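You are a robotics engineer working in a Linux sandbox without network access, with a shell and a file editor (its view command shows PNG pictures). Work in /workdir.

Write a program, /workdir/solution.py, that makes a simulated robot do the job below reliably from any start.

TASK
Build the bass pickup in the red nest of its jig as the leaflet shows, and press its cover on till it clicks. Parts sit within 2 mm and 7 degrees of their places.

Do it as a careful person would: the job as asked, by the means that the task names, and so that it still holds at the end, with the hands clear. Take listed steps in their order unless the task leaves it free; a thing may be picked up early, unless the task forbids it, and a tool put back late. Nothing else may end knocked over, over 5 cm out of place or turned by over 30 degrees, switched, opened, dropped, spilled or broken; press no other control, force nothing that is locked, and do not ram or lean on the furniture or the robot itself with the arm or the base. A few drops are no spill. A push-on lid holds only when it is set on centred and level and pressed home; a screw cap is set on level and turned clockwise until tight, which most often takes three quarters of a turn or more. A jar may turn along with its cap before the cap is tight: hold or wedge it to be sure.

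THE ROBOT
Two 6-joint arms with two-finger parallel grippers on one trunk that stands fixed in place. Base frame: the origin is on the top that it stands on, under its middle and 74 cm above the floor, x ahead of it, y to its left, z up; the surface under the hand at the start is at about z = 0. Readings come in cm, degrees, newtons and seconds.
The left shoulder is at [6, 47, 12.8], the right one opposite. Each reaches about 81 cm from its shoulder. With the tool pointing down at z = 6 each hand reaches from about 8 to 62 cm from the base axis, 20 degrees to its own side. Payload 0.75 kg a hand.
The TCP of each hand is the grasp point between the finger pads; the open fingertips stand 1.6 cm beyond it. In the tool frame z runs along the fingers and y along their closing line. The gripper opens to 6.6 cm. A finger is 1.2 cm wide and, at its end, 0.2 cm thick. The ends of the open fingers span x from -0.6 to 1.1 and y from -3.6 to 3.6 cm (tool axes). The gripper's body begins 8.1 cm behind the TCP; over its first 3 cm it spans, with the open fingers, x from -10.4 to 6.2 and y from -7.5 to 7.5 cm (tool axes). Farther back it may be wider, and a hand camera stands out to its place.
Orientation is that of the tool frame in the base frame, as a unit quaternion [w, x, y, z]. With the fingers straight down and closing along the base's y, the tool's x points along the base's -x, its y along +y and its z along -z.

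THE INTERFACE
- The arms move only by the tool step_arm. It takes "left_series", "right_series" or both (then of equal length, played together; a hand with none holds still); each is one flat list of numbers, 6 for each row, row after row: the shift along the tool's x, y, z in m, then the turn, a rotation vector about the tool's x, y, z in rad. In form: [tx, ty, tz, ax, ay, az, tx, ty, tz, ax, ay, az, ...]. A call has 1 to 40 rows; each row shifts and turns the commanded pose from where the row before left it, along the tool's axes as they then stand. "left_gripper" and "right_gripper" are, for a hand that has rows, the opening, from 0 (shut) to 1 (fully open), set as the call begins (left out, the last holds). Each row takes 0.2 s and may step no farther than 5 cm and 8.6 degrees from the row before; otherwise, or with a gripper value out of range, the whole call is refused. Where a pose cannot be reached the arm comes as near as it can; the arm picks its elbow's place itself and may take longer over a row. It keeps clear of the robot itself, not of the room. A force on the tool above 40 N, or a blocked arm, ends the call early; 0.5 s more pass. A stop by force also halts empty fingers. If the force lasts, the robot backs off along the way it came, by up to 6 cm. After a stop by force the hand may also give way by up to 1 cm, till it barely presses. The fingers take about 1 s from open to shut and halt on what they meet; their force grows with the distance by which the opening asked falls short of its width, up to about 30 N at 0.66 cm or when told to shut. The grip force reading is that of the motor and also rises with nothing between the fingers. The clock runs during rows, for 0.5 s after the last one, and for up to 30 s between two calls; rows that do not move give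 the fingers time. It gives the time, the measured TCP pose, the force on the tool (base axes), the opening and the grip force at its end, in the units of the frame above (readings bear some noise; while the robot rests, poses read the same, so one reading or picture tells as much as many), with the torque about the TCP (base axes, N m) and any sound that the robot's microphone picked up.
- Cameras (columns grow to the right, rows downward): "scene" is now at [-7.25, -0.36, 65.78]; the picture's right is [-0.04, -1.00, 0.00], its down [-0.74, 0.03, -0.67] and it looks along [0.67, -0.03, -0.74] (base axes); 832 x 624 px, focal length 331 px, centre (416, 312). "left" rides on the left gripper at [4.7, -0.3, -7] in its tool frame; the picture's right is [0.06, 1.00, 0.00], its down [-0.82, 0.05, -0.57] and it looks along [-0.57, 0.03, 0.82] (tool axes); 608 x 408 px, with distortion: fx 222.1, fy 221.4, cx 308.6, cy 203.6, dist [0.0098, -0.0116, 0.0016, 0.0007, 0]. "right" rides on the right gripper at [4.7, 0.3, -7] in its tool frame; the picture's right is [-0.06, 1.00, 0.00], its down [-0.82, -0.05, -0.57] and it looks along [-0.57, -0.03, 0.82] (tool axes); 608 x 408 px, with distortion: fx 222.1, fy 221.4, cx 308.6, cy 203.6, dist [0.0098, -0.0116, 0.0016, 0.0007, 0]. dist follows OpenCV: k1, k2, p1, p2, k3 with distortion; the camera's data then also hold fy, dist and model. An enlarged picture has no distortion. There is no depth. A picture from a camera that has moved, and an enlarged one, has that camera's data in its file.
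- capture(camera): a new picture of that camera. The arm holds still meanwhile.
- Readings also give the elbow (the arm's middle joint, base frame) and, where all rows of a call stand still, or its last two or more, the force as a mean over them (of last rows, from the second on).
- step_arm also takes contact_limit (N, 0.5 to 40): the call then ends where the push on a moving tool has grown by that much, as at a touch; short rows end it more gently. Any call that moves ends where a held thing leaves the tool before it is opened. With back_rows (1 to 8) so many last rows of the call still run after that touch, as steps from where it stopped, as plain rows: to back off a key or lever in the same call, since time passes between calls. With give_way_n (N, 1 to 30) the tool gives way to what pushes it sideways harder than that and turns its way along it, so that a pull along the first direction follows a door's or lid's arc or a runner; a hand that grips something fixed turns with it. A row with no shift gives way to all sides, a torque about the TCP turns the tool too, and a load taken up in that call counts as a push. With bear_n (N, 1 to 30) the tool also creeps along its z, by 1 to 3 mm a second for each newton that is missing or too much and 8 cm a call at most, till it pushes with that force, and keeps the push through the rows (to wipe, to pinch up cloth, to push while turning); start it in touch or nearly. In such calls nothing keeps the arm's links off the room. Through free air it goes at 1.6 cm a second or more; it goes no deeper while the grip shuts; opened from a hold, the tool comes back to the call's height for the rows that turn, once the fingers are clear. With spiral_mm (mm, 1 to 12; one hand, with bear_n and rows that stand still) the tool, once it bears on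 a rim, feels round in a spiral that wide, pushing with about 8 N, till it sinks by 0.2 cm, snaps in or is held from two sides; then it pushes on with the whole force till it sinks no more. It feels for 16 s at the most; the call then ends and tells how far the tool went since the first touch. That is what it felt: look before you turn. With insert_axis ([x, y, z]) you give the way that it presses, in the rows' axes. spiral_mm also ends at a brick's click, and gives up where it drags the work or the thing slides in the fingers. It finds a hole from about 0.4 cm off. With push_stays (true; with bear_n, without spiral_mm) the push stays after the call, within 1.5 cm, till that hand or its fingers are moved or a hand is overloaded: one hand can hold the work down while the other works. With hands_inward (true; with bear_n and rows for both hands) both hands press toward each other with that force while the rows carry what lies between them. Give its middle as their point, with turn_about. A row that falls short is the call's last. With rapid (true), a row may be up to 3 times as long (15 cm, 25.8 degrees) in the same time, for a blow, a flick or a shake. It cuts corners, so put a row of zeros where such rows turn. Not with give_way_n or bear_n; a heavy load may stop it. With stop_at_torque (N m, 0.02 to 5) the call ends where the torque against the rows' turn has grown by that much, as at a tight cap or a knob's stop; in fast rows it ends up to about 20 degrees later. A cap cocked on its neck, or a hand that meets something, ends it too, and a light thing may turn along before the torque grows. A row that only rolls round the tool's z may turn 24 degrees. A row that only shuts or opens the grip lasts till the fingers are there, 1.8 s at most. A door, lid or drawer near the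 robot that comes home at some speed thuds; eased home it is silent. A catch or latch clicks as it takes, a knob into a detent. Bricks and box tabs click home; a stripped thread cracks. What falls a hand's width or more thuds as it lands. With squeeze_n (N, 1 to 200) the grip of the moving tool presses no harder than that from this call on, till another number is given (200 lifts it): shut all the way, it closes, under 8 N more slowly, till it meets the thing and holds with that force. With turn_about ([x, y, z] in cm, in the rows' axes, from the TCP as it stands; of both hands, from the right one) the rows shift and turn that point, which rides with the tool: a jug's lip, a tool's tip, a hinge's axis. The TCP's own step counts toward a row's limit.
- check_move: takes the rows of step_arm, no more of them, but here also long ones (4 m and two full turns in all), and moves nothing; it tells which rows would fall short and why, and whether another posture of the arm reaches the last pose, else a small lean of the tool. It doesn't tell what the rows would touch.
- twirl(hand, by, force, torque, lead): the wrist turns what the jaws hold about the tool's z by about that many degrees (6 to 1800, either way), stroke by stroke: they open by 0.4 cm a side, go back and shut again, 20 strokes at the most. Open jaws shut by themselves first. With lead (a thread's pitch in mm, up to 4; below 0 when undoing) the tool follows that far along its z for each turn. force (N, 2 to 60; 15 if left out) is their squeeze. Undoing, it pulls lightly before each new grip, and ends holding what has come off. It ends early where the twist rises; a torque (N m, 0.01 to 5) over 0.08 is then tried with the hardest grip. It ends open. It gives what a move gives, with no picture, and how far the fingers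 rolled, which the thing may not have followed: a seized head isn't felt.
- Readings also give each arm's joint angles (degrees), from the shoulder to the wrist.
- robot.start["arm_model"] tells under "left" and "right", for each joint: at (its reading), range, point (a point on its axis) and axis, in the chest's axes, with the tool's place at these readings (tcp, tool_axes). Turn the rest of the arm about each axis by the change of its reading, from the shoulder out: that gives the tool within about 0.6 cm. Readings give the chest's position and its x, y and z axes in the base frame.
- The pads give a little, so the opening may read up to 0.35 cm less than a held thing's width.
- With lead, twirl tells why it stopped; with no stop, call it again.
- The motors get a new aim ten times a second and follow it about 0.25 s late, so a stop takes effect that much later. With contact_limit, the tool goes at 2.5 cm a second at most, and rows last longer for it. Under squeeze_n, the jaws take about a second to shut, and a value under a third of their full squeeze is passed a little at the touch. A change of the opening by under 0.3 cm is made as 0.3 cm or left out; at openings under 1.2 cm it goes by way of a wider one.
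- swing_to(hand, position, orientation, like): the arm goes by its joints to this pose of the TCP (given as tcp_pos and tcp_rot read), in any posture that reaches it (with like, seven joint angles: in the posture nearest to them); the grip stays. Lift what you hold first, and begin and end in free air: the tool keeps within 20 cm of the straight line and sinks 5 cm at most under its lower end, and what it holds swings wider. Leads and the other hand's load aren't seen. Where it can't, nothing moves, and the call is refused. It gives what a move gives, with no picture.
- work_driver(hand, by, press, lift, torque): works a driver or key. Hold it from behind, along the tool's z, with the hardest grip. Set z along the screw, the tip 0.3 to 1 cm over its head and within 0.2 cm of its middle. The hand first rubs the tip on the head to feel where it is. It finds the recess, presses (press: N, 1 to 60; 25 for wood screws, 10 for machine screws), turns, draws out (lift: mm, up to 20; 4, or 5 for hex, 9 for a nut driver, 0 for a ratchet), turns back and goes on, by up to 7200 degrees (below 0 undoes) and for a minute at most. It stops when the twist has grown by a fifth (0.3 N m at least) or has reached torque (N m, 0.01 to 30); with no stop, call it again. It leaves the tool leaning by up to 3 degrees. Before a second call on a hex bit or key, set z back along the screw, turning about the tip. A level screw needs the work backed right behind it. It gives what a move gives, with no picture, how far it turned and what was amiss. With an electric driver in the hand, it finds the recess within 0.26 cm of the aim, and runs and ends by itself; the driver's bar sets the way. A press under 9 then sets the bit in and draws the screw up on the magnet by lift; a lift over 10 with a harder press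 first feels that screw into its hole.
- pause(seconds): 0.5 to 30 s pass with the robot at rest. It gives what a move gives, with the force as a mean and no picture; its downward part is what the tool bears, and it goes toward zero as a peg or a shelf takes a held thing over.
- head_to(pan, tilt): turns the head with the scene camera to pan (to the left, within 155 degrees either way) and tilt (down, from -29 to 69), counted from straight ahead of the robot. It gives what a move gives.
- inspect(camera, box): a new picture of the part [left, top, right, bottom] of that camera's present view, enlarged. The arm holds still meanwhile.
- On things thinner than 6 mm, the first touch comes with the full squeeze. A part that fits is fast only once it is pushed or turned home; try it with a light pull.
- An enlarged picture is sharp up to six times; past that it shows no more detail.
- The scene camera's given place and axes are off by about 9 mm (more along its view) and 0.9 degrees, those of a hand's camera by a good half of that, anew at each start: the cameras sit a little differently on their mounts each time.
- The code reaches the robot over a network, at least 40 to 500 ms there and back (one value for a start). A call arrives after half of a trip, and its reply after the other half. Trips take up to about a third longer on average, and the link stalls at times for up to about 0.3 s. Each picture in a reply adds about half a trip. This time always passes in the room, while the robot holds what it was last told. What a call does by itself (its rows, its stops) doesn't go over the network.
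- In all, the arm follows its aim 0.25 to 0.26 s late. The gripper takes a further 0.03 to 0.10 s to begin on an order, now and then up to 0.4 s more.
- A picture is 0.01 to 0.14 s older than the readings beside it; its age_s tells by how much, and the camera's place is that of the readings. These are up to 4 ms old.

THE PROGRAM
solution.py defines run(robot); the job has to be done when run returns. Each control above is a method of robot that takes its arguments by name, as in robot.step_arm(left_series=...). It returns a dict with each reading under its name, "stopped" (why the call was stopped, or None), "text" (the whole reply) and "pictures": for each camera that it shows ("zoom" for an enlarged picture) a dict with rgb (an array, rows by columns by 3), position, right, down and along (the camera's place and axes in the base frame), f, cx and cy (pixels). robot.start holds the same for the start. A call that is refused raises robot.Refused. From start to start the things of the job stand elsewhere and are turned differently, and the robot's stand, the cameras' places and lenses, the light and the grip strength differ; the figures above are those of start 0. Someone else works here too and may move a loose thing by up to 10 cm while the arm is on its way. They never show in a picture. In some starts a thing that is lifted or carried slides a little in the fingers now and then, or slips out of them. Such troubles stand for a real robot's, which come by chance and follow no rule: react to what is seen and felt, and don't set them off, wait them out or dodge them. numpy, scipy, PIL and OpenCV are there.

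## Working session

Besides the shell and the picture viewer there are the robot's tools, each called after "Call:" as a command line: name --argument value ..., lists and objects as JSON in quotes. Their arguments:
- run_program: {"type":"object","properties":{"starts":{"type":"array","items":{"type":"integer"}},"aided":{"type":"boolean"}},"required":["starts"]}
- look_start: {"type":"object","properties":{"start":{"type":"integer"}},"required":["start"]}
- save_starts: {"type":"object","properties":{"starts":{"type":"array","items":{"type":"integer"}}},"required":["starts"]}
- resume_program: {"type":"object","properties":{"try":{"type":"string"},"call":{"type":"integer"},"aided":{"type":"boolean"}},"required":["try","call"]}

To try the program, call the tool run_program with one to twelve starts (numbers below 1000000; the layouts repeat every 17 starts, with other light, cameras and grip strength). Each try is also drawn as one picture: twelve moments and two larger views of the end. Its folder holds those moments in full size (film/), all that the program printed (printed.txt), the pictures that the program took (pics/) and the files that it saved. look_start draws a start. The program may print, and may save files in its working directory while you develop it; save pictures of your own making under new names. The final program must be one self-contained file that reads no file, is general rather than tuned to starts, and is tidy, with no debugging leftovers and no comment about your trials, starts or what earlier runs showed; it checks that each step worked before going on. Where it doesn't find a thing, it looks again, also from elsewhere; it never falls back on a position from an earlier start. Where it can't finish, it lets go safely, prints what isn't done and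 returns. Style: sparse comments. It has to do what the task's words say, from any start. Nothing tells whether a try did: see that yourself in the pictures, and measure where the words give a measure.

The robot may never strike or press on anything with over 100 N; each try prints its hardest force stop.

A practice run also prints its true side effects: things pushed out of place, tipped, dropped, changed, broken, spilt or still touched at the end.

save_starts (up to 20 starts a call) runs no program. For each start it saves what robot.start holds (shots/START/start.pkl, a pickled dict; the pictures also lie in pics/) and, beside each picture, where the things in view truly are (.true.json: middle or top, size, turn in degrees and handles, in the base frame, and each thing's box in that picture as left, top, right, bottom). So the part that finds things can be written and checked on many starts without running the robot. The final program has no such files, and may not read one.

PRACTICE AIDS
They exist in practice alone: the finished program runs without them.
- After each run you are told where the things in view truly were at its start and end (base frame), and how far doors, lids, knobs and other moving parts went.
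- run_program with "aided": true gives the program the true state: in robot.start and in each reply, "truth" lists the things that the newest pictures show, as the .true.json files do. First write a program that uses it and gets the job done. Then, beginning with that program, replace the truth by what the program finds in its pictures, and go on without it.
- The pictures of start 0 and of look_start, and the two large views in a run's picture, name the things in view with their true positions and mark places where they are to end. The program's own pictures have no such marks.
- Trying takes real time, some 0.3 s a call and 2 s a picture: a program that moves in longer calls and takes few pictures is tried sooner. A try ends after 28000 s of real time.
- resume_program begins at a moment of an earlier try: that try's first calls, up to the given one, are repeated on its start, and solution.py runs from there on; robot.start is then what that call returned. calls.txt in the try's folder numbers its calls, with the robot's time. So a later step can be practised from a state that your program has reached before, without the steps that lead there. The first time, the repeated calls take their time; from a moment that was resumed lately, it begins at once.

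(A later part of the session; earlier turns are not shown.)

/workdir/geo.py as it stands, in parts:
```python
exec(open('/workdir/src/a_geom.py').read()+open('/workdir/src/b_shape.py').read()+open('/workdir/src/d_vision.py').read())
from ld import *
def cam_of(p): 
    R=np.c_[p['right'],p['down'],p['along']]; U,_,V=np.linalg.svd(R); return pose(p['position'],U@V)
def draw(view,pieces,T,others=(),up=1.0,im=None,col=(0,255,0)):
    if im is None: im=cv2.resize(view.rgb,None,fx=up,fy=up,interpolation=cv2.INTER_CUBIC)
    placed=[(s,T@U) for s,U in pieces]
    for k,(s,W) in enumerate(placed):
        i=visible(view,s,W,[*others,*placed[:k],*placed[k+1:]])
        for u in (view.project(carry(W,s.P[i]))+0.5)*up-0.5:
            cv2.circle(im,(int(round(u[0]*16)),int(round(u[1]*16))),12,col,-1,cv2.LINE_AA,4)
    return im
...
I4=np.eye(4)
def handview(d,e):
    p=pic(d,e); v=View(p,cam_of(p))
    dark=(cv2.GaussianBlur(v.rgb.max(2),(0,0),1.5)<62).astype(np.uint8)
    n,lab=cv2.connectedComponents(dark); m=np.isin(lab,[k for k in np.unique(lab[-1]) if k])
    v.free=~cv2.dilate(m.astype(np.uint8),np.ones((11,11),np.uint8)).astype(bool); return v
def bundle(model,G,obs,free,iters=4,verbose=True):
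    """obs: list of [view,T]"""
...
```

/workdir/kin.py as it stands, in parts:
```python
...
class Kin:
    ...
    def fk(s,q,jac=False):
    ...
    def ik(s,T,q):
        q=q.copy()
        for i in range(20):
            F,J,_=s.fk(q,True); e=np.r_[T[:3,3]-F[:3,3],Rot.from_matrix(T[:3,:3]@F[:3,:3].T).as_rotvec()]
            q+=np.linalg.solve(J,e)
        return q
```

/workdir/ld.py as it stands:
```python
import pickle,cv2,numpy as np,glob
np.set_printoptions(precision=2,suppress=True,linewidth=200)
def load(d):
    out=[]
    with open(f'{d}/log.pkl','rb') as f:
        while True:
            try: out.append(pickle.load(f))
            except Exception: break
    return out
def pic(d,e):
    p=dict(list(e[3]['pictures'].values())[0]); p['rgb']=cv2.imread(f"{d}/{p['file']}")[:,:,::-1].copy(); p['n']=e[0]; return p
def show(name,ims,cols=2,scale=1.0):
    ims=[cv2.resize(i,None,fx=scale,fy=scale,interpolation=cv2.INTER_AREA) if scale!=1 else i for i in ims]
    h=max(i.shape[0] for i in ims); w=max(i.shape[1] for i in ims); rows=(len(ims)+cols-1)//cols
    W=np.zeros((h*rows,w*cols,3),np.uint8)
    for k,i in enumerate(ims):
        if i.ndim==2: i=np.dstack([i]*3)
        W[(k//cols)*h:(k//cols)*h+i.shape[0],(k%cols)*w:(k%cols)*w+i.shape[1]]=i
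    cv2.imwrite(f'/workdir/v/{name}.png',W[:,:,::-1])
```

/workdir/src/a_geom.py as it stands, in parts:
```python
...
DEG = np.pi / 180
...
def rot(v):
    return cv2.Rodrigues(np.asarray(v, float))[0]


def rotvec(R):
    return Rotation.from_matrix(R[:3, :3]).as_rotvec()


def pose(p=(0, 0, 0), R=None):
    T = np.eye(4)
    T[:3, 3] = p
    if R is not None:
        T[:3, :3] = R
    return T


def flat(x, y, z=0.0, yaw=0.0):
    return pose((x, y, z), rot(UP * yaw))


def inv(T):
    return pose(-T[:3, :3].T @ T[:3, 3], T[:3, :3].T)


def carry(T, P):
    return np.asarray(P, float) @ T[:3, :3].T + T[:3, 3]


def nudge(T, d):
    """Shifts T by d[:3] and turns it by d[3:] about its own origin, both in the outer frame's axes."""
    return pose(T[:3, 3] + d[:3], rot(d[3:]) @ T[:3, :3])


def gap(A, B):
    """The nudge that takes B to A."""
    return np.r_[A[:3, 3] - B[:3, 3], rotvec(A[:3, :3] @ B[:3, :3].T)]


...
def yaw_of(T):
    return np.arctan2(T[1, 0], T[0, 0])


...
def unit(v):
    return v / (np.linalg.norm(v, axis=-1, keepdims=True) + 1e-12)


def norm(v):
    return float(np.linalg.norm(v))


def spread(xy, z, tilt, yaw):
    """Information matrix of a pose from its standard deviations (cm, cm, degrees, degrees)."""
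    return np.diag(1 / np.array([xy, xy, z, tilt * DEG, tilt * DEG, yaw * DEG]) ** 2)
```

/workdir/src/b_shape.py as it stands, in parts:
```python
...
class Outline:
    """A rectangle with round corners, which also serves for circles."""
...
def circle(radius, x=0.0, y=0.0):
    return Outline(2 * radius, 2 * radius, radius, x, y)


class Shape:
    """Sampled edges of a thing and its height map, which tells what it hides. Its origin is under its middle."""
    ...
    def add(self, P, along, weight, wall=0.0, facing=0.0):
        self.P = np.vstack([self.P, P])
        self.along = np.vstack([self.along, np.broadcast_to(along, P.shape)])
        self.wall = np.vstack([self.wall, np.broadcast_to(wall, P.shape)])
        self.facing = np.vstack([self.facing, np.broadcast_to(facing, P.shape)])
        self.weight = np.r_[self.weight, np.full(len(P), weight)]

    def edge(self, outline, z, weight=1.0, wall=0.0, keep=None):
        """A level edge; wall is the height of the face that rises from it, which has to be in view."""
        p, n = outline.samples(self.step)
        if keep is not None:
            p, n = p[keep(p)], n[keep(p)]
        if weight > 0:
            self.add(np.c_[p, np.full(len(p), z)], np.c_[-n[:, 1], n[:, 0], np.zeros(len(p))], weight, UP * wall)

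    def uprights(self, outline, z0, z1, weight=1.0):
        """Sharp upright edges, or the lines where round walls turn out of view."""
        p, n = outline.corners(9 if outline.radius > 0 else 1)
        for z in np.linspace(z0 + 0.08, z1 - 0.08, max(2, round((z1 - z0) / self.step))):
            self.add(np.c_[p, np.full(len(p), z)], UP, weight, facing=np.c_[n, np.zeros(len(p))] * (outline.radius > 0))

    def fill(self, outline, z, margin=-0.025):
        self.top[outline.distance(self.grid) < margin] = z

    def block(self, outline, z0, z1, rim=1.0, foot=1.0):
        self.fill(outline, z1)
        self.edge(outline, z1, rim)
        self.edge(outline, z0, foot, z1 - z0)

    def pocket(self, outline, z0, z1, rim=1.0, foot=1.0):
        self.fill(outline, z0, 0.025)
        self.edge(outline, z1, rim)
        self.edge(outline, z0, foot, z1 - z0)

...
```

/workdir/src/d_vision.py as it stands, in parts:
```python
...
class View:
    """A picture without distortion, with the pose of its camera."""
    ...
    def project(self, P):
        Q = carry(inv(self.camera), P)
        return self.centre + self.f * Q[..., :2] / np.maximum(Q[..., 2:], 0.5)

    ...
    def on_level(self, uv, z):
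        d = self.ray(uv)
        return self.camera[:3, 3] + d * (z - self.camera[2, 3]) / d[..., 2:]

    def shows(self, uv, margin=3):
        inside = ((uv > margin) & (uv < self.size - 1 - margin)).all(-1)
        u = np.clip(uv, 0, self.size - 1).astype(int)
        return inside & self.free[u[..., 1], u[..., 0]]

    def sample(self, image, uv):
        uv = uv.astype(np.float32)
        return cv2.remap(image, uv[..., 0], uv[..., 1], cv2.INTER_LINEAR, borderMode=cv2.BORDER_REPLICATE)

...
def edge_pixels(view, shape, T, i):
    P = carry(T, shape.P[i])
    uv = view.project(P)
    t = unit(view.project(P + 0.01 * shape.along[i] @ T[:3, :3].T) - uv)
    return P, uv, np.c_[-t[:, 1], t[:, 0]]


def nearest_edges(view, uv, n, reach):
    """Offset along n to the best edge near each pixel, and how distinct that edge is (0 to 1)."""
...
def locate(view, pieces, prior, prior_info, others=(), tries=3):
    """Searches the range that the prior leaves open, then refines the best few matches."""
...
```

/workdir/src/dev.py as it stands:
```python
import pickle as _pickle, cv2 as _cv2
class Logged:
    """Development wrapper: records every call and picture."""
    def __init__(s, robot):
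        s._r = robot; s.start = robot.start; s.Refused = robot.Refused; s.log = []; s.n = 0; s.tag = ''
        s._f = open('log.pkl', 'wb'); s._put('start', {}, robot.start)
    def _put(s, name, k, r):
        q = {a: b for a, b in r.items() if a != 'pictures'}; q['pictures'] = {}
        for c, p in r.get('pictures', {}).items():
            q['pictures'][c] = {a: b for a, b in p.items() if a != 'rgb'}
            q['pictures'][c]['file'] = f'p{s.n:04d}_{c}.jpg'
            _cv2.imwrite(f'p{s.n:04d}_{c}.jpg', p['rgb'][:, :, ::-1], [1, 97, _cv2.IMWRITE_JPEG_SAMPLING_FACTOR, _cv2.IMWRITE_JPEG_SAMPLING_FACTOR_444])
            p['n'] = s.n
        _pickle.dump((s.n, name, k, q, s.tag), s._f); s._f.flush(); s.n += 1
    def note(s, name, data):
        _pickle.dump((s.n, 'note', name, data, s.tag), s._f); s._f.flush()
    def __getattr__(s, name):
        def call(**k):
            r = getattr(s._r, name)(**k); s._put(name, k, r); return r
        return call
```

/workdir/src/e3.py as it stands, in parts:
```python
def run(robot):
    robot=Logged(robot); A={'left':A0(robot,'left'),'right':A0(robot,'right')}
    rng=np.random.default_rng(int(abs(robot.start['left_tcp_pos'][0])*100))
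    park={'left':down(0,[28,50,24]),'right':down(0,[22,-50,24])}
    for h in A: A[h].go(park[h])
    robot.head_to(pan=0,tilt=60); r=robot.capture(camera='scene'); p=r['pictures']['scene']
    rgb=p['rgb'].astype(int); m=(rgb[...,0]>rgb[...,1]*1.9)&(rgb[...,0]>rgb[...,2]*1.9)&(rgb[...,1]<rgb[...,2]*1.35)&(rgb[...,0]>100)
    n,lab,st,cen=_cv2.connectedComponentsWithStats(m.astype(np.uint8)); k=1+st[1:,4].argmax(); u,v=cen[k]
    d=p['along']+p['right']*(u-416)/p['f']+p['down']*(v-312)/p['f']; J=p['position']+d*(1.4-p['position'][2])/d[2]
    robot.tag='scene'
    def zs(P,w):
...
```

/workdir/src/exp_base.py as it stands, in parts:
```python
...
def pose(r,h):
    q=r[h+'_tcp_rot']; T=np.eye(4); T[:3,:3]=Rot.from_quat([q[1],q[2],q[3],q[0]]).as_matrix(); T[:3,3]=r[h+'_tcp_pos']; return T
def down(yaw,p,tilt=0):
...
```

Call:
run_program --starts '[6,7,12]' --aided true

```text
start 6: the program ran to its end; ended at 247 s after 108 calls; force stops 0; side effects: none; picture: runs/006_start6/film.png
truly, at the start (base frame, cm): pickup base plate middle [15.8, 21.8, 1.0], turned 170.0 degrees; bar magnet middle [18.3, 10.3, 0.5], turned 96.0 degrees; maple spacer middle [41.8, 10.8, 0.5], turned -99.0 degrees; wound coil middle [11.2, -2.3, 0.6], turned 169.0 degrees; maple spacer middle [50.2, -26.8, 0.5], turned 46.0 degrees; wound coil middle [39.9, -5.2, 0.6], turned 71.0 degrees; pole piece middle [35.0, 13.8, 1.1], turned 179.0 degrees; pole piece middle [21.5, 9.7, 1.1], turned -19.0 degrees; pole piece middle [23.4, 6.9, 1.1], turned 33.0 degrees; pole piece middle [48.2, 0.7, 1.1], turned -98.0 degrees; pole piece middle [36.3, 16.7, 1.1], turned -98.0 degrees; pole piece middle [28.0, -32.6, 1.1], turned 35.0 degrees; pole piece middle [40.1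, -14.9, 1.1], turned 112.0 degrees; pole piece middle [33.9, -11.2, 1.1], turned 106.0 degrees; pickup cover middle [14.7, -19.5, 1.2], turned -41.0 degrees; leaflet middle [61.1, 10.6, 13.3], turned -93.0 degrees
truly, at the end (base frame, cm): pickup base plate middle [15.8, 21.8, 1.0], turned 170.0 degrees; bar magnet middle [18.3, 10.3, 0.5], turned 96.0 degrees; maple spacer middle [41.8, 10.8, 0.5], turned -99.0 degrees; wound coil middle [11.2, -2.3, 0.6], turned 169.0 degrees; maple spacer middle [50.2, -26.8, 0.5], turned 46.0 degrees; wound coil middle [39.9, -5.2, 0.6], turned 71.0 degrees; pole piece middle [35.0, 13.8, 1.1], turned 179.0 degrees; pole piece middle [21.5, 9.7, 1.1], turned -19.0 degrees; pole piece middle [23.4, 6.9, 1.1], turned 33.0 degrees; pole piece middle [48.2, 0.7, 1.1], turned -98.0 degrees; pole piece middle [36.3, 16.7, 1.1], turned -98.0 degrees; pole piece middle [28.0, -32.6, 1.1], turned 35.0 degrees; pole piece middle [40.1, -14.9, 1.1], turned 112.0 degrees; pole piece middle [33.9, -11.2, 1.1], turned 106.0 degrees; pickup cover middle [14.7, -19.5, 1.2], turned -41.0 degrees; transverse bar middle [30.4, -45.7, 0.8], turned 0.0 degrees

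start 7: the program ran to its end; ended at 276 s after 116 calls; force stops 0; side effects: none; picture: runs/006_start7/film.png
truly, at the start (base frame, cm): pickup base plate middle [16.7, 21.9, 1.0], turned -167.0 degrees; bar magnet middle [32.5, 30.6, 0.5], turned 152.0 degrees; maple spacer middle [22.9, 8.4, 0.5], turned 44.0 degrees; wound coil middle [42.8, 22.4, 0.6], turned -41.0 degrees; maple spacer middle [17.2, -11.1, 0.5], turned 134.0 degrees; wound coil middle [39.8, 33.0, 0.6], turned -78.0 degrees; pole piece middle [43.4, -20.0, 1.1], turned -22.0 degrees; pole piece middle [17.4, -2.8, 1.1], turned 72.0 degrees; pole piece middle [15.8, 9.0, 1.1], turned -19.0 degrees; pole piece middle [21.4, 15.5, 1.1], turned -37.0 degrees; pole piece middle [35.3, -19.4, 1.1], turned 136.0 degrees; pole piece middle [35.5, -3.7, 1.1], turned -103.0 degrees; pole piece middle [49.2, -13.1, 1.1], turned -28.0 degrees; pickup cover middle [44.2, -2.0, 1.2], turned -91.0 degrees; end block middle [41.9, -26.0, 3.3], turned -10.0 degrees; leaflet middle [59.6, 14.6, 13.3], turned -92.0 degrees
truly, at the end (base frame, cm): pickup base plate middle [16.7, 21.9, 1.0], turned -167.0 degrees; bar magnet middle [32.5, 30.6, 0.5], turned 152.0 degrees; maple spacer middle [22.9, 8.4, 0.5], turned 44.0 degrees; wound coil middle [42.8, 22.4, 0.6], turned -41.0 degrees; maple spacer middle [17.2, -11.1, 0.5], turned 134.0 degrees; wound coil middle [39.8, 33.0, 0.6], turned -78.0 degrees; pole piece middle [43.4, -20.0, 1.1], turned -22.0 degrees; pole piece middle [17.4, -2.8, 1.1], turned 72.0 degrees; pole piece middle [15.8, 9.0, 1.1], turned -19.0 degrees; pole piece middle [21.4, 15.5, 1.1], turned -37.0 degrees; pole piece middle [35.3, -19.4, 1.1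], turned 136.0 degrees; pole piece middle [35.5, -3.7, 1.1], turned -103.0 degrees; pole piece middle [49.2, -13.1, 1.1], turned -28.0 degrees; pickup cover middle [44.2, -2.0, 1.2], turned -91.0 degrees; leaflet middle [59.6, 14.6, 13.3], turned -92.0 degrees; end block middle [41.9, -26.0, 3.3], turned -10.0 degrees

start 12: the program ran to its end; ended at 262 s after 108 calls; force stops 0; side effects: none; picture: runs/006_start12/film.png
truly, at the start (base frame, cm): pickup base plate middle [21.1, 3.6, 1.0], turned -65.0 degrees; bar magnet middle [11.8, 3.8, 0.5], turned 56.0 degrees; maple spacer middle [47.9, 5.1, 0.5], turned 109.0 degrees; wound coil middle [39.6, 26.7, 0.6], turned 4.0 degrees; maple spacer middle [16.7, -10.2, 0.5], turned -113.0 degrees; wound coil middle [45.2, 16.5, 0.6], turned -105.0 degrees; pole piece middle [29.4, 27.5, 1.1], turned 71.0 degrees; pole piece middle [35.5, -9.8, 1.1], turned 39.0 degrees; pole piece middle [26.9, -25.9, 1.1], turned 60.0 degrees; pole piece middle [46.3, -14.9, 1.1], turned -165.0 degrees; pole piece middle [51.9, -24.3, 1.1], turned 112.0 degrees; pole piece middle [48.8, -1.5, 1.1], turned -118.0 degrees; pole piece middle [41.8, 6.4, 1.1], turned -157.0 degrees; pole piece middle [16.7, -23.3, 1.1], turned -83.0 degrees; pickup cover middle [37.8, -17.7, 1.2], turned -70.0 degrees; leaflet middle [62.1, 5.8, 13.3], turned -89.0 degrees
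truly, at the end (base frame, cm): pickup base plate middle [21.1, 3.6, 1.0], turned -65.0 degrees; bar magnet middle [11.8, 3.8, 0.5], turned 56.0 degrees; maple spacer middle [47.9, 5.1, 0.5], turned 109.0 degrees; wound coil middle [39.6, 26.7, 0.6], turned 4.0 degrees; maple spacer middle [16.7, -10.2, 0.5], turned -113.0 degrees; wound coil middle [45.2, 16.5, 0.6], turned -105.0 degrees; pole piece middle [29.4, 27.5, 1.1], turned 71.0 degrees; pole piece middle [35.5, -9.8, 1.1], turned 39.0 degrees; pole piece middle [26.9, -25.9, 1.1], turned 60.0 degrees; pole piece middle [46.3, -14.9, 1.1], turned -165.0 degrees; pole piece middle [51.9, -24.3, 1.1], turned 112.0 degrees; pole piece middle [48.8, -1.5, 1.1], turned -118.0 degrees; pole piece middle [41.8, 6.4, 1.1], turned -157.0 degrees; pole piece middle [16.7, -23.3, 1.1], turned -83.0 degrees; pickup cover middle [37.8, -17.7, 1.2], turned -70.0 degrees; transverse bar middle [30.4, -45.7, 0.8], turned 0.0 degrees
```

```bash
cd /workdir
python3 - <<'EOF'
from geo import *
d='runs/006_start7'; L=load(d)
E=[e for e in L if e[4]=='scene' and e[1]=='inspect']
p=pic(d,E[1]); v=View(p,cam_of(p))
c=v.on_level(np.array([416,312.]),1.5); print(c)
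g=np.stack(np.meshgrid(np.arange(-8,8,.025),np.arange(12,-12,-.025),indexing='ij'),-1)[::-1]
im=v.sample(v.rgb,v.project(np.dstack([g+c[:2],np.full(g.shape[:2],1.5)])))
F=[e for e in L if e[4]=='fingers' and e[1]=='inspect']
show('a',[im,np.vstack([pic(d,F[0])['rgb'],pic(d,F[4])['rgb'][:232]])])
EOF
```

```text
[27.22 -8.21  1.5 ]
```

View /workdir/v/a.png

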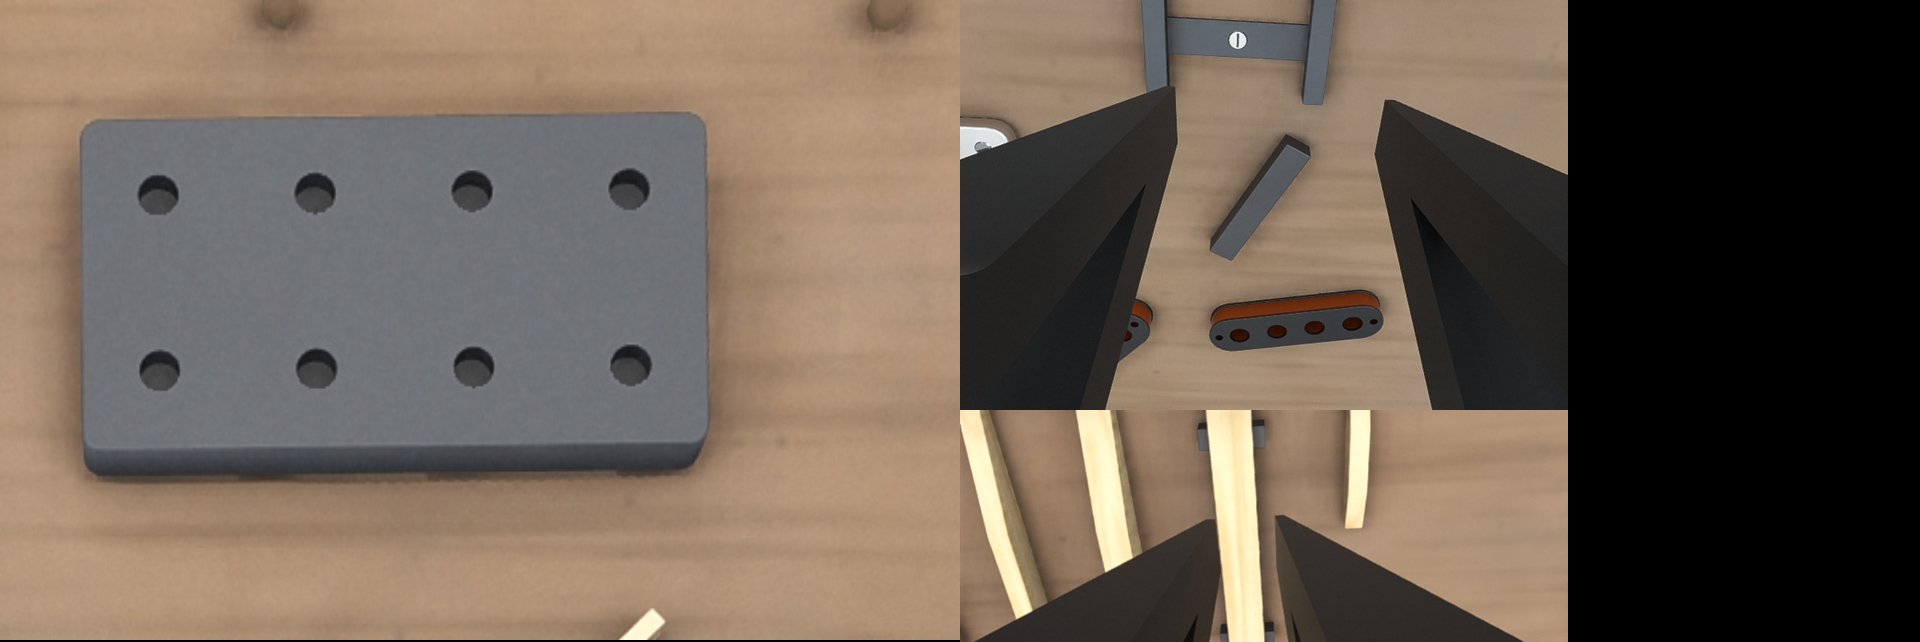

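```bash
cd /workdir; cat > t3.py <<'EOF'
from geo import *
TIP=pose((0,0,1.6),np.diag([1.,-1,-1]))
def tcp(r,h):
    q=r[h+'_tcp_rot']; return pose(r[h+'_tcp_pos'],Rotation.from_quat([*q[1:],q[0]]).as_matrix())
def m_f(g,w):
    s=Shape('f',1,1,0.01)
    def line(a,b,n,t0=0.05,t1=1,wt=1):
        a,b=np.array(a),np.array(b); s.add(a+(b-a)*np.linspace(t0,t1,n)[:,None],unit(b-a),wt)
    for y in (-1,1):
        m=np.array([1,y,1]); o=np.array([0,w/2+g['y0'],0])
        line((o+[g['xa'],0,0])*m,(o+[-g['xa'],0,0])*m,10,0.12,0.88)
        line((o+[g['xa'],g['t'],0])*m,(o+[g['xo'],g['yo'],2])*m,24,0.03)
        line((o+[-g['xa'],0,0])*m,(o+[g['xi'],g['yi'],2])*m,24,0.05)
        line((o+[g['xa'],0,0])*m,(o+[g['xa'],g['t'],0])*m,2,0.35,0.65)
    return s
G=dict(y0=0,xa=0.55,t=0.12,xo=0.9,yo=1.2,xi=-0.9,yi=0.05)
obs=[]
for d in ['runs/006_start6','runs/006_start7','runs/006_start12']:
    L=load(d)
    for h in ('left','right'):
        vs=[]
        for k,e in enumerate(L):
            if e[4]=='fingers' and e[1]=='inspect' and e[2]['camera']==h:
                r=L[k-1][3]; p=pic(d,e); M=inv(tcp(r,h)@TIP)@cam_of(p)
                if r[h+'_width']>2: vs.append((View(p,M),r[h+'_width']))
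        obs.append([vs,None])
print(M.round(4))
def tips(v):
    dark=(cv2.GaussianBlur(v.rgb.max(2),(0,0),1)<70).astype(np.uint8); n,lab=cv2.connectedComponents(cv2.morphologyEx(dark,cv2.MORPH_OPEN,np.ones((3,3))))
    return lab
ims=[]
for o in obs:
    v,w=o[0][0]; s=m_f(G,w)
    f=locate(v,[(s,I4)],I4,spread(.5,.5,.6,.6),tries=6); o[1]=f.T; print(f.score,f.T[:3,3])
free=list(G)
PI=spread(.6,.6,.5,.5)
for it in range(14):
    H=np.eye(len(free))*3; b=np.zeros(len(free)); reach=[25,25,16,16,10,10,6,6,4,3,2,2,2,2][it]; sc=[]
    for o in obs:
        T=o[1]; A=PI.copy(); a=PI@gap(I4,T); B=np.zeros((6,len(free))); C=np.zeros((len(free),)*2); c=np.zeros(len(free))
        for v,w in o[0]:
            s=m_f(G,w); i=np.flatnonzero(v.shows(v.project(carry(T,s.P)))); P,uv,n=edge_pixels(v,s,T,i); off,dis=nearest_edges(v,uv,n,reach)
            wt=dis/(1+(off/(.4*reach))**2)/(0.3*reach)**2; sc.append(np.median(np.abs(off)))
            Jp=np.array([((v.project(carry(nudge(T,np.eye(6)[k]*1e-5),s.P[i]))-uv)*n).sum(1)/1e-5 for k in range(6)]).T
            Jg=np.array([((v.project(carry(T,m_f({**G,k:G[k]+1e-5},w).P[i]))-uv)*n).sum(1)/1e-5 for k in free]).T
            A+=(Jp*wt[:,None]).T@Jp; B+=(Jp*wt[:,None]).T@Jg; C+=(Jg*wt[:,None]).T@Jg; a+=Jp.T@(wt*off); c+=Jg.T@(wt*off)
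        o.append((A,B,a)); H+=C-B.T@np.linalg.solve(A,B); b+=c-B.T@np.linalg.solve(A,a)
    dl=np.linalg.solve(H,b)
    for k,x in zip(free,dl): G[k]+=x
    for o in obs:
        A,B,a=o.pop(); o[1]=nudge(o[1],np.linalg.solve(A,a-B@dl))
print({k:round(float(x),3) for k,x in G.items()},np.round(sc,2), np.sqrt(np.diag(np.linalg.inv(H))).round(3))
for o in obs: print(o[1][:3,3],np.degrees(rotvec(o[1])))
show('a',[draw(v,[(m_f(G,w),I4)],o[1]) for o in obs[1:4] for v,w in o[0]],3,1)
pickle.dump([o[1] for o in obs],open('fing.pkl','wb'))
EOF
python3 t3.py
```

```text
[[-0.06 -0.82 -0.57  4.8 ]
 [-1.    0.05  0.03 -0.19]
 [ 0.    0.58 -0.82  8.55]
 [ 0.    0.    0.    1.  ]]
0.5740604393414398 [1.09 0.03 0.22]
0.5707011570197478 [ 0.66  0.1  -0.16]
0.6873136916681133 [ 0.31 -0.19  0.35]
0.6694275373414434 [-0.12  0.34  0.02]
0.6746539780728907 [ 0.47 -0.34  0.29]
0.49503915708414925 [0.32 0.   0.  ]
{'y0': -0.008, 'xa': 0.503, 't': 0.154, 'xo': 0.905, 'yo': 1.042, 'xi': -1.176, 'yi': 0.185} [0.22 0.19 0.4  0.6  0.38 0.38 0.17 0.23 0.35 0.12 0.37 0.32] [0.   0.   0.01 0.01 0.02 0.01 0.  ]
[1.36 0.19 0.9 ] [-0.18 -0.64  0.08]
[ 0.85 -0.    0.22] [-1.06 -0.14  0.99]
[ 0.24 -0.2   0.12] [-1.35  0.37  0.61]
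[-0.16  0.33 -0.18] [-0.32 -0.   -0.33]
[ 0.4  -0.36  0.01] [0.   0.05 0.59]
[ 0.84 -0.22  1.04] [ 0.86  0.02 -0.16]
```

View /workdir/v/a.png

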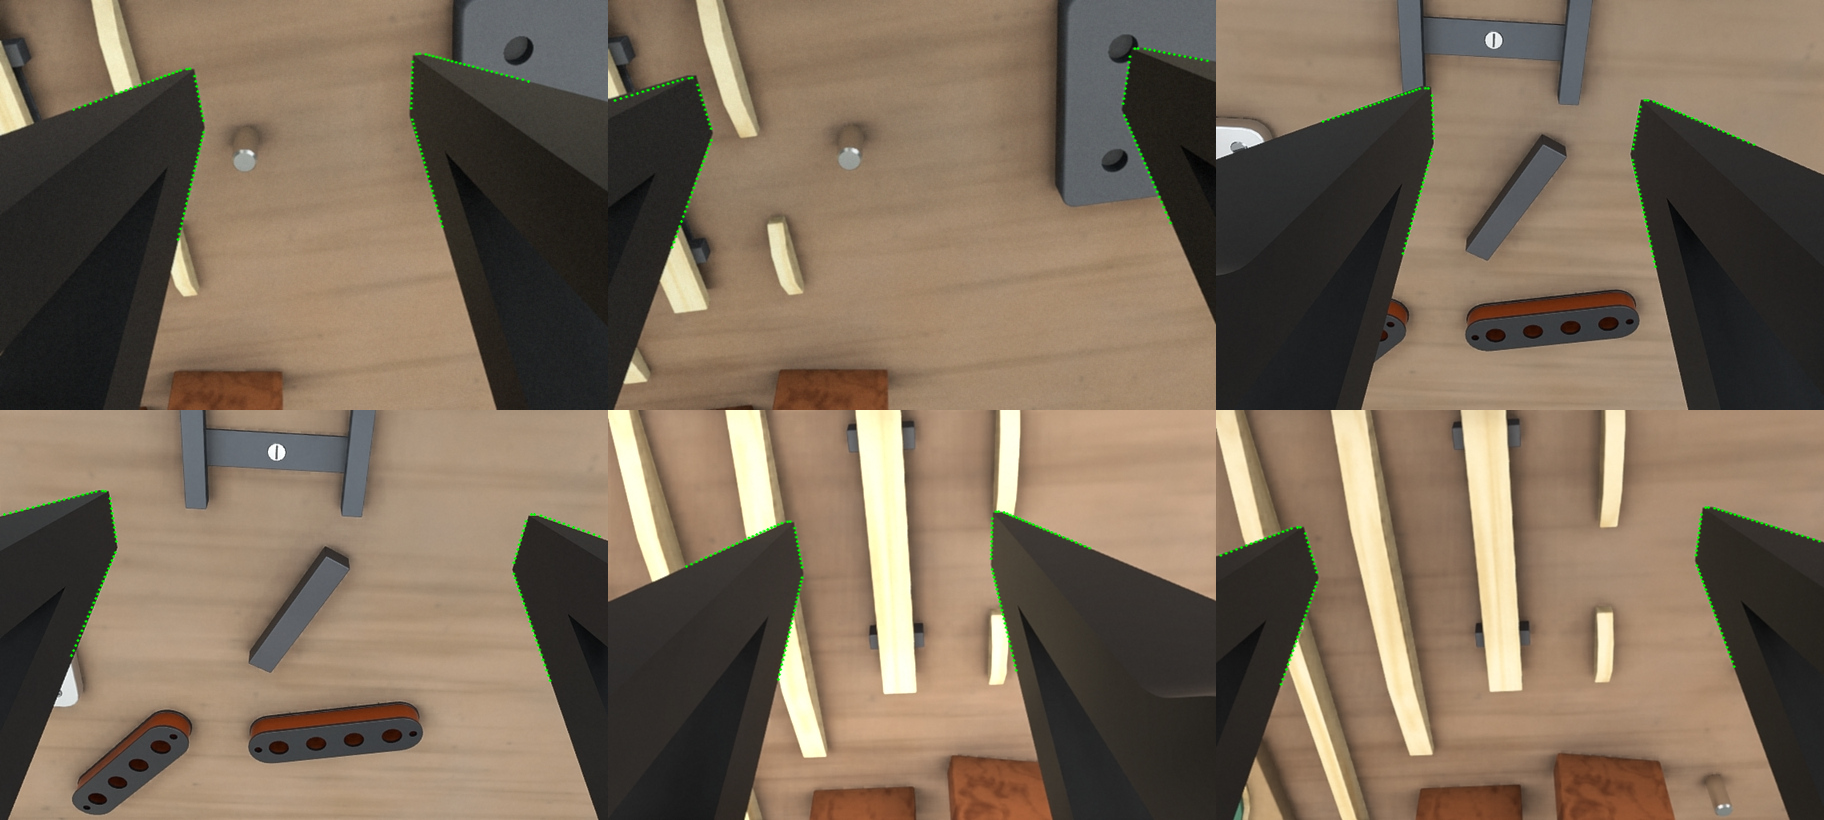

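```bash
cd /workdir; cat > src/c_models.py <<'EOF'
PLATE_TOP, NEST_FLOOR, NEST_TOP = 0.8, 1.4, 1.76
FLANGE, GROOVE_FLOOR, BASE_TOP = 0.2, 0.25, 0.55
BAR_HEIGHT, COIL_HEIGHT, POLE_HEIGHT, COVER_HEIGHT = 0.92, 1.2, 2.1, 2.3
POLE_RADIUS, ROW, SIDE_GROOVE = 0.475, 1.2, 1.99
HOLES = (-2.85, -0.95, 0.95, 2.85)
SIDES = (-1, 1)


def jig_shape():
    s = Shape("jig", 15.0, 9.16, NEST_TOP, 0.25)
    s.block(Outline(15.0, 9.16, 0.8), 0, PLATE_TOP, foot=0)
    outer, inner, floor = Outline(10.25, 6.02), Outline(9.7, 5.47), Outline(8, 5.43)
    s.fill(outer, NEST_TOP)
    s.fill(inner, NEST_FLOOR, 0.025)
    s.fill(Outline(4.44, 7), PLATE_TOP, 0.025)
    s.fill(floor, NEST_FLOOR)
    for outline, low, high, keep in ((outer, PLATE_TOP, NEST_TOP, lambda p: np.abs(p[:, 0]) > 2.35),
                                     (inner, NEST_FLOOR, NEST_TOP, lambda p: np.abs(p[:, 0]) > 2.35),
                                     (floor, PLATE_TOP, NEST_FLOOR, lambda p: np.abs(p[:, 0]) < 2.0)):
        s.edge(outline, high, keep=keep)
        s.edge(outline, low, 0.6, high - low, keep)
    s.uprights(outer, PLATE_TOP, NEST_TOP)
    for x in SIDES:
        for y in SIDES:
            s.edge(circle(0.36, 6.44 * x, 3.62 * y), PLATE_TOP + 0.03, 0.4)
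            s.add(np.array([[2.22 * x, v * y, NEST_TOP] for v in (2.81, 2.87, 2.93)]), [0, 1, 0], 1.0)
    return s


def rack_shape():
    s = Shape("rack", 15.9, 8.4, 1.5, 0.25)
    s.block(Outline(15.9, 8.4, 0.55), 0, 1.5, rim=0.6, foot=0)
    for x in (-6, -2, 2, 6):
        for y in SIDES:
            s.edge(circle(0.52, x, 2.25 * y), 1.5)
    return s


def base_shape():
    s = Shape("base plate", 9.5, 5.28, 1.9)
    s.block(Outline(9.5, 5.28, 1.03), 0, FLANGE, foot=0)
    s.block(Outline(9.0, 4.8, 0.83), FLANGE, BASE_TOP, rim=0.7, foot=0.4)
    s.pocket(Outline(6.7, 1.3), GROOVE_FLOOR, BASE_TOP, foot=0.5)
    for y in SIDES:
        s.pocket(Outline(6.1, 0.58, 0, 0, SIDE_GROOVE * y), GROOVE_FLOOR, BASE_TOP, foot=0.5)
        for x in SIDES:
            pin = circle(0.16, 3.9 * x, ROW * y)
            s.fill(pin, 1.85)
            s.uprights(pin, BASE_TOP + 0.2, 1.65, 0.6)
    return s


def bar_shape(name, length, width, height):
    s = Shape(name, length, width, height, 0.12)
    s.block(Outline(length, width), 0, height, foot=0.6)
    s.uprights(Outline(length, width), 0, height, 0.6)
    return s


def coil_shape():
    s = Shape("coil", 8.8, 2.3, COIL_HEIGHT)
    s.block(Outline(8.79, 2.3, 1.15), 0, COIL_HEIGHT, foot=0.4)
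    for x in HOLES:
        s.pocket(circle(0.51, x), 0, COIL_HEIGHT, foot=0)
    for x in SIDES:
        s.pocket(circle(0.19, 3.9 * x), 0, COIL_HEIGHT, rim=0.7, foot=0)
    return s


def pole_shape():
    s = Shape("pole piece", 0.95, 0.95, POLE_HEIGHT, 0.07)
    s.fill(circle(POLE_RADIUS), POLE_HEIGHT - 0.1)
    s.fill(circle(0.39), POLE_HEIGHT)
    s.edge(circle(0.38), POLE_HEIGHT)
    s.edge(circle(POLE_RADIUS), POLE_HEIGHT - 0.095)
    s.edge(circle(POLE_RADIUS), 0.095, 0.6, 1.9)
    s.uprights(circle(POLE_RADIUS), 0.1, POLE_HEIGHT - 0.1, 0.6)
    return s


def cover_shape():
    s = Shape("cover", 9.5, 5.3, COVER_HEIGHT)
    s.block(Outline(9.5, 5.3, 1.04), 0, COVER_HEIGHT, foot=0.5)
    s.uprights(Outline(9.5, 5.3, 1.04), 0, COVER_HEIGHT)
    for x in HOLES:
        for y in SIDES:
            s.pocket(circle(0.515, x, ROW * y), COVER_HEIGHT - 0.14, COVER_HEIGHT, foot=0.6)
    return s


def finger_shape(opening):
    """Silhouette lines of the fingers in the hand's frame: origin between the tips, x to the camera, z up."""
    s = Shape("fingers", 1, 1, 0.01)
    lines = (((0.5, 0, 0), (-0.5, 0, 0), 0.12, 0.88, 12), ((0.5, 0.154, 0), (0.905, 1.042, 2), 0.03, 1, 24),
             ((-0.5, 0, 0), (-1.176, 0.185, 2), 0.05, 1, 24), ((0.5, 0, 0), (0.5, 0.154, 0), 0.35, 0.65, 3))
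    for y in SIDES:
        for a, b, first, last, count in lines:
            a, b = ((np.array(p) + [0, opening / 2 - 0.008, 0]) * [1, y, 1] for p in (a, b))
            s.add(a + (b - a) * np.linspace(first, last, count)[:, None], unit(b - a), 1.0)
    return s


JIG, RACK, BASE, COIL, POLE, COVER = jig_shape(), rack_shape(), base_shape(), coil_shape(), pole_shape(), cover_shape()
MAGNET = bar_shape("magnet", 6.6, 1.19, BAR_HEIGHT)
SPACER = bar_shape("spacer", 6.0, 0.495, BAR_HEIGHT)
HERE = np.eye(4)


EOF
sed -i "s#open('/workdir/src/d_vision.py').read())#open('/workdir/src/c_models.py').read()+open('/workdir/src/d_vision.py').read())#" geo.py
cat > t4.py <<'EOF'
from geo import *
TIP=pose((0,0,1.6),np.diag([1.,-1,-1]))
def tcp(r,h):
    q=r[h+'_tcp_rot']; return pose(r[h+'_tcp_pos'],Rotation.from_quat([*q[1:],q[0]]).as_matrix())
for h in ('left','right'):
    Ms=[]
    for s in range(17):
        r=pickle.load(open(f'shots/{s}/start.pkl','rb')); Ms.append(inv(tcp(r,h))@cam_of(r['pictures'][h]))
    print(h,np.mean([M[:3,3] for M in Ms],0).round(3),np.mean([rotvec(M) for M in Ms],0).round(4).tolist(),np.std([M[:3,3] for M in Ms],0))
out={}; racks=[]
for d in ['runs/006_start6','runs/006_start7','runs/006_start12']:
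    L=load(d); E=[e for e in L if e[4]=='scene' and e[1]=='inspect']; fix={}
    for e,(nm,s) in zip(E,(('jig',JIG),('rack',RACK))):
        p=pic(d,e); v=View(p,cam_of(p)); c=v.on_level(np.array([416,312.]),1.5)
        f=locate(v,[(s,I4)],flat(c[0],c[1],0,-np.pi/2),spread(1.5,.8,1,2)); fix[nm]=f.T; print(d,nm,f.score.round(2),f.T[:3,3],np.degrees(rotvec(f.T@flat(0,0,0,np.pi/2))))
        if nm=='rack': racks.append([v,f.T])
    truth=[e for e in L if e[1]=='capture'][0][3]['truth']
    rec=[]
    for k,e in enumerate(L):
        if e[1]=='inspect' and e[4] in('jig','rack','plate','cover','coil'):
            v=handview(d,e); h=e[2]['camera']; r=L[k-1][3]
            if e[4] in fix: T0=flat(*fix[e[4]][:2,3],0,yaw_of(fix[e[4]])); key=e[4]
            else:
                t=min([t for t in truth if t['name'].endswith(e[4])],key=lambda t:norm(np.array(t['centre'][:2])-v.on_level(np.array([304,204.]),1)[:2])); T0=flat(*t['centre'][:2],0,t['yaw']*DEG); key=e[4]+str(t['centre'])
            s=dict(jig=JIG,rack=RACK,plate=BASE,cover=COVER,coil=COIL)[e[4]]
            f=locate(v,[(s,I4)],T0,spread(1.5,1,3,3),tries=8)
            rec.append(dict(n=e[0],h=h,key=key,T0=T0,T=f.T,info=f.info,score=f.score,cam=v.camera,q=np.radians(np.array(r[h+'_joint angles'])[[0,1,3,4,5,6]])))
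            if e[4]=='rack' and f.score>0.4: racks.append([v,f.T])
    print([(x['key'][:3],round(float(x['score']),2)) for x in rec if x['score']<0.8])
    out[d]=(L[0][3],rec)
G=bundle(m_rack,dict(L=15.9,W=8.4,r=.55,h=1.5,hr=.52,p=4.,y=2.25),racks,['L','W','r','h','hr','y'],5)
pickle.dump(out,open('cal.pkl','wb'))
EOF
python3 t4.py
```

```text
left [ 4.72 -0.29 -6.96] [-0.4907, -0.4611, 1.4598] [0.04 0.04 0.01]
right [ 4.71  0.27 -6.93] [-0.469, -0.4978, 1.5748] [0.08 0.04 0.07]
runs/006_start6 jig 0.87 [34.39  3.56 -0.6 ] [ 0.46 -0.12 -0.33]
runs/006_start6 rack 0.84 [ 27.66 -15.87  -0.24] [ 0.56 -0.29 -0.25]
[('pla', 0.57), ('pla', 0.58), ('pla', 0.6), ('rac', 0.79)]
runs/006_start7 jig 0.68 [34.85 13.26 -1.14] [-0.36  0.98  0.51]
runs/006_start7 rack 0.86 [28.9  -6.18 -1.19] [-0.39 -0.16  0.48]
[('rac', 0.45), ('rac', 0.44), ('rac', 0.22), ('rac', 0.44), ('rac', 0.77)]
runs/006_start12 jig 0.87 [34.35  2.7   0.02] [ 0.32 -0.46  0.21]
runs/006_start12 rack 0.89 [ 27.8  -16.79   0.36] [ 0.41 -0.77  0.29]
[('jig', 0.42), ('jig', 0.49), ('jig', 0.36), ('jig', 0.51), ('jig', 0.46), ('pla', 0.59), ('pla', 0.6), ('rac', 0.79), ('cov', 0.76)]
{'L': 15.922, 'W': 8.438, 'r': 0.485, 'h': 1.341, 'hr': 0.513, 'p': 4.0, 'y': 2.249}
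scores [0.89 0.78 0.83 0.86 0.84 0.79 0.87 0.82 0.87 0.87 0.88 0.85 0.89 0.91 0.92 0.83 0.81 0.92 0.9  0.83 0.86 0.83 0.79 0.85 0.87 0.85 0.86 0.87 0.91 0.84 0.82 0.84 0.83 0.84 0.9  0.85 0.88 0.8 ]
```

```bash
cd /workdir; sed -i 's/Shape("rack", 15.9, 8.4, 1.5, 0.25)/Shape("rack", 15.95, 8.45, 1.4, 0.25)/; s/s.block(Outline(15.9, 8.4, 0.55), 0, 1.5, rim=0.6, foot=0)/s.block(Outline(15.94, 8.44, 0.5), 0, 1.4, rim=0.6, foot=0)/; s/s.edge(circle(0.52, x, 2.25 \* y), 1.5)/s.edge(circle(0.515, x, 2.25 * y), 1.4)/' src/c_models.py
cat > t5.py <<'EOF'
from geo import *
from kin import Kin
from scipy.optimize import least_squares
TIP=pose((0,0,1.6),np.diag([1.,-1,-1]))
out=pickle.load(open('cal.pkl','rb')); fing=pickle.load(open('fing.pkl','rb'))
MN={'left':pose([4.7,-0.3,-7],rot([-0.4907,-0.4611,1.4598])),'right':pose([4.7,0.3,-7],rot([-0.469,-0.4978,1.5748]))}
def torque(K,q):
    T,J,P=K.fk(q,True); A=J[3:].T
    pts=[(1,0.8,(P[1]+P[2])/2),(2,0.7,P[2]*.6+P[4]*.4),(5,0.9,P[4]+T[:3,2]*9),(5,0.1,carry(T,[4.7,0,-7]))]
    tau=np.zeros(6)
    for j,m,c in pts:
        for i in range(j+1): tau[i]+=A[i]@np.cross(c-P[i],[0,0,-9.81*m])/100
    return tau
fi=0
for d,(st,rec) in out.items():
    for h in ('left','right'):
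        K=Kin(st,h); F=fing[fi]; fi+=1
        R=[r for r in rec if r['h']==h and r['score']>0.75]
        for r in R:
            r['T_read']=r['cam']@inv(MN[h]); r['qq']=K.ik(r['T_read'],r['q']); r['tau']=torque(K,r['qq']); r['obj']=inv(r['cam'])@r['T']
        keys=sorted({r['key'] for r in R})
        for mode in ('off','off+sag'):
            def res(x,show=False):
                o=[]; M=nudge(MN[h],x[6:12]*[1,1,1,DEG,DEG,DEG])
                for r in R:
                    dq=x[:6]*DEG+(x[12:18]*DEG*r['tau'] if 'sag' in mode else 0)
                    W=K.fk(r['qq']+dq)@M@r['obj']; k=18+4*keys.index(r['key'])
                    T0=[a for a in R if a['key']==r['key']][0]['T0']
                    g=gap(W,nudge(T0,np.r_[x[k:k+3],0,0,x[k+3]*DEG])); g[3:]/=DEG
                    if show: r['g']=g
                    o.append(g/[.04,.04,.04,.2,.2,.1])
                pr=[x[:6]/4,x[6:9]/.6,x[9:12]/.6,x[12:18]/[1,1,1,10,10,10]]
                for i,k in enumerate(keys): pr.append(x[18+4*i:22+4*i]/([3,3,.3 if k=='rack' else .15,2] if k in('jig','rack') else [.04,.04,.04,.3]))
                return np.concatenate(o+pr)
            s=least_squares(res,np.zeros(18+4*len(keys)),loss='soft_l1'); res(s.x,True); g=np.array([r['g'] for r in R])
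            print(d[-7:],h,mode,len(R),'off',s.x[:6],'sag',s.x[12:18],'rms',np.sqrt((g**2).mean(0)))
            if 'sag' in mode:
                M=nudge(MN[h],s.x[6:12]*[1,1,1,DEG,DEG,DEG]); tip=M@inv(MN[h])@TIP@F
                print('     mount',s.x[6:12],'tip in tool',tip[:3,3],np.degrees(rotvec(tip@inv(TIP))),'z of',{k[:4]:round(float(s.x[20+4*i]),2) for i,k in enumerate(keys) if k in('jig','rack')})
                if d.endswith('t6') and h=='left':
                    for r in R: print('        ',r['key'][:4],np.degrees(r['qq']).round(0),r['tau'][1:],r['g'])
EOF
python3 t5.py | sed 's/ \+/ /g'
```

```text
_start6 left off 14 off [-0.24 -0.25 0.35 1.05 -0.88 -1.8 ] sag [-0. 0. -0. 0. -0. -0.] rms [0.03 0.06 0.03 0.07 0.2 0.09]
_start6 left off+sag 14 off [-0.23 -0.28 -0.84 1.1 -0.95 -1.71] sag [-0. -0. 0.36 -0.9 -0.71 -1.43] rms [0.04 0.04 0.02 0.09 0.14 0.09]
 mount [-0.97 0.14 0.78 0.1 -0.28 0.03] tip in tool [ 0.35 -0.07 1.46] [-0.07 0.36 -0.05] z of {'jig': -0.12}
 jig [57. 34. 51. -0. 94. 53.] [ 8.24 3.73 -0.03 -0.03 0. ] [-0.02 -0.05 -0.01 0. -0.19 -0.01]
 jig [57. 35. 61. -0. 84. 23.] [ 8.3 3.71 -0.01 -0.03 0. ] [ 0. -0.01 0.01 -0.08 -0.18 0.06]
 jig [ 57. 61. 2. 1. 123. -47.] [ 9.24 3.23 0.02 -0.13 -0. ] [-0.04 0.12 -0. -0.03 0. -0.26]
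 jig [59. 34. 63. -3. 83. 81.] [ 8.19 3.74 0. -0. 0. ] [ 0.01 -0.01 0.01 0.11 0.01 0.04]
 jig [ 59. 33. 68. -3. 78. 110.] [ 8.14 3.73 0. 0.03 -0. ] [-0.01 -0. 0.03 0.03 -0.13 0.05]
 jig [ 63. 21. 80. -9. 70. -54.] [7.18 3.83 0.17 0.12 0.01] [ 0.02 0.05 -0.05 -0.09 -0.08 -0.08]
 jig [59. 32. 66. -3. 80. 88.] [ 8.07 3.77 0. 0.03 -0. ] [-0.01 0.02 0.02 0.08 -0.09 0.06]
 jig [ 60. 32. 61. -3. 85. -66.] [8.11 3.78 0.09 0.02 0. ] [ 0.02 -0.02 -0.02 0.03 0.12 -0.06]
 jig [60. 32. 67. -4. 79. 38.] [ 8.04 3.72 0.03 -0. 0. ] [ 0.02 -0.02 -0.01 -0.03 -0.06 0.03]
 plat [ 86. 3. 115. -5. 61. 85.] [ 4.87 3.31 0.02 0. -0. ] [ 0.09 -0. 0. -0.01 -0.02 -0.02]
 coil [ 59. 31. 76. -17. 50. 85.] [ 8.18 3.98 0.15 0.34 -0.02] [-0.01 0.01 0. -0.03 0.12 -0.01]
 coil [ 59. 36. 73. -17. 50. -15.] [8.51 3.88 0.22 0.27 0.02] [ 0.03 -0.02 -0.02 0. 0.11 0.03]
 coil [ 60. 28. 86. -25. 40. 133.] [ 7.89 3.88 0.19 0.37 -0.02] [-0.07 0.02 0.02 -0.27 0.15 -0.14]
 coil [ 59. 34. 76. -17. 48. 136.] [ 8.42 3.92 0.16 0.35 -0.02] [-0. -0. 0. -0. 0.34 0.1 ]
_start6 right off 26 off [-1.41 -0.68 0.5 3.41 0.23 1.59] sag [ 0. -0. -0. 0. -0. 0.] rms [0.02 0.02 0.03 0.2 0.69 0.05]
_start6 right off+sag 26 off [-1.42 -1.03 1.06 3.41 0.29 1.6 ] sag [-0. 0.04 -0.15 -0.53 0.12 -2.59] rms [0.02 0.01 0.03 0.21 0.7 0.05]
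 mount [-0.55 -0.01 0.3 0.29 0.46 0.03] tip in tool [ 0.37 -0.05 1.71] [-0.78 0.6 -0.95] z of {'jig': -0.12, 'rack': -0.07}
_start7 left off 30 off [-0.01 0.5 -0.92 -0.84 1.8 0.68] sag [-0. -0. 0. 0. 0. 0.] rms [0.02 0.02 0.02 0.3 0.49 0.03]
_start7 left off+sag 30 off [-0. 0.51 -0.72 -0.84 1.96 0.71] sag [ 0. -0.01 -0.11 0.57 0.64 -1.67] rms [0.02 0.02 0.02 0.31 0.48 0.03]
 mount [ 0.06 -0.11 0.33 0.69 0.14 -0.01] tip in tool [ 0.32 -0. 1.83] [-0.66 -0.22 -0.62] z of {'jig': -0.17, 'rack': -0.17}
_start7 right off 13 off [-0.37 0.43 -0.37 0.7 0.61 -1.32] sag [-0. 0. 0. 0. -0. -0.] rms [0.02 0.02 0.03 0.14 0.42 0.04]
_start7 right off+sag 13 off [-0.29 0.91 -0.5 0.66 0.7 -1.09] sag [ 0. -0.07 -0. -0.21 0.42 0.31] rms [0.01 0.02 0.01 0.17 0.4 0.04]
 mount [ 0.41 0.34 -0.13 0.25 0.34 -0.05] tip in tool [ 0.31 -0.03 1.68] [-0.07 0.35 0.28] z of {'rack': -0.13}
start12 left off 10 off [ 1.59 1.53 -1.28 -5.77 1.48 6.71] sag [ 0. 0. 0. -0. 0. -0.] rms [0.02 0.04 0.03 1.4 0.24 0.05]
start12 left off+sag 10 off [ 1.65 0.35 0.91 -5.69 1.29 6.88] sag [ 0. 0.17 -0.58 -1.95 -1.95 1.21] rms [0.02 0.04 0.04 1.34 0.22 0.05]
 mount [-0.09 -0.48 -0.15 -0.2 0.24 -0.05] tip in tool [ 0.34 -0.09 1.45] [-0.2 0.18 -0.64] z of {'jig': -0.41}
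start12 right off 26 off [ 1.29 0.79 -0.97 -3.61 0.33 0.78] sag [ 0. 0. -0. -0. -0. 0.] rms [0.02 0.02 0.03 0.09 0.33 0.03]
start12 right off+sag 26 off [ 1.24 1.37 -1.16 -3.57 0.37 0.7 ] sag [-0. -0.07 0.01 -0.52 0.17 -2.87] rms [0.02 0.02 0.02 0.11 0.31 0.03]
 mount [-0.51 -0.3 0.92 -0.27 0.49 0.04] tip in tool [ 0.39 -0.05 1.52] [0.59 0.48 0.19] z of {'jig': -0.1, 'rack': -0.03}
```

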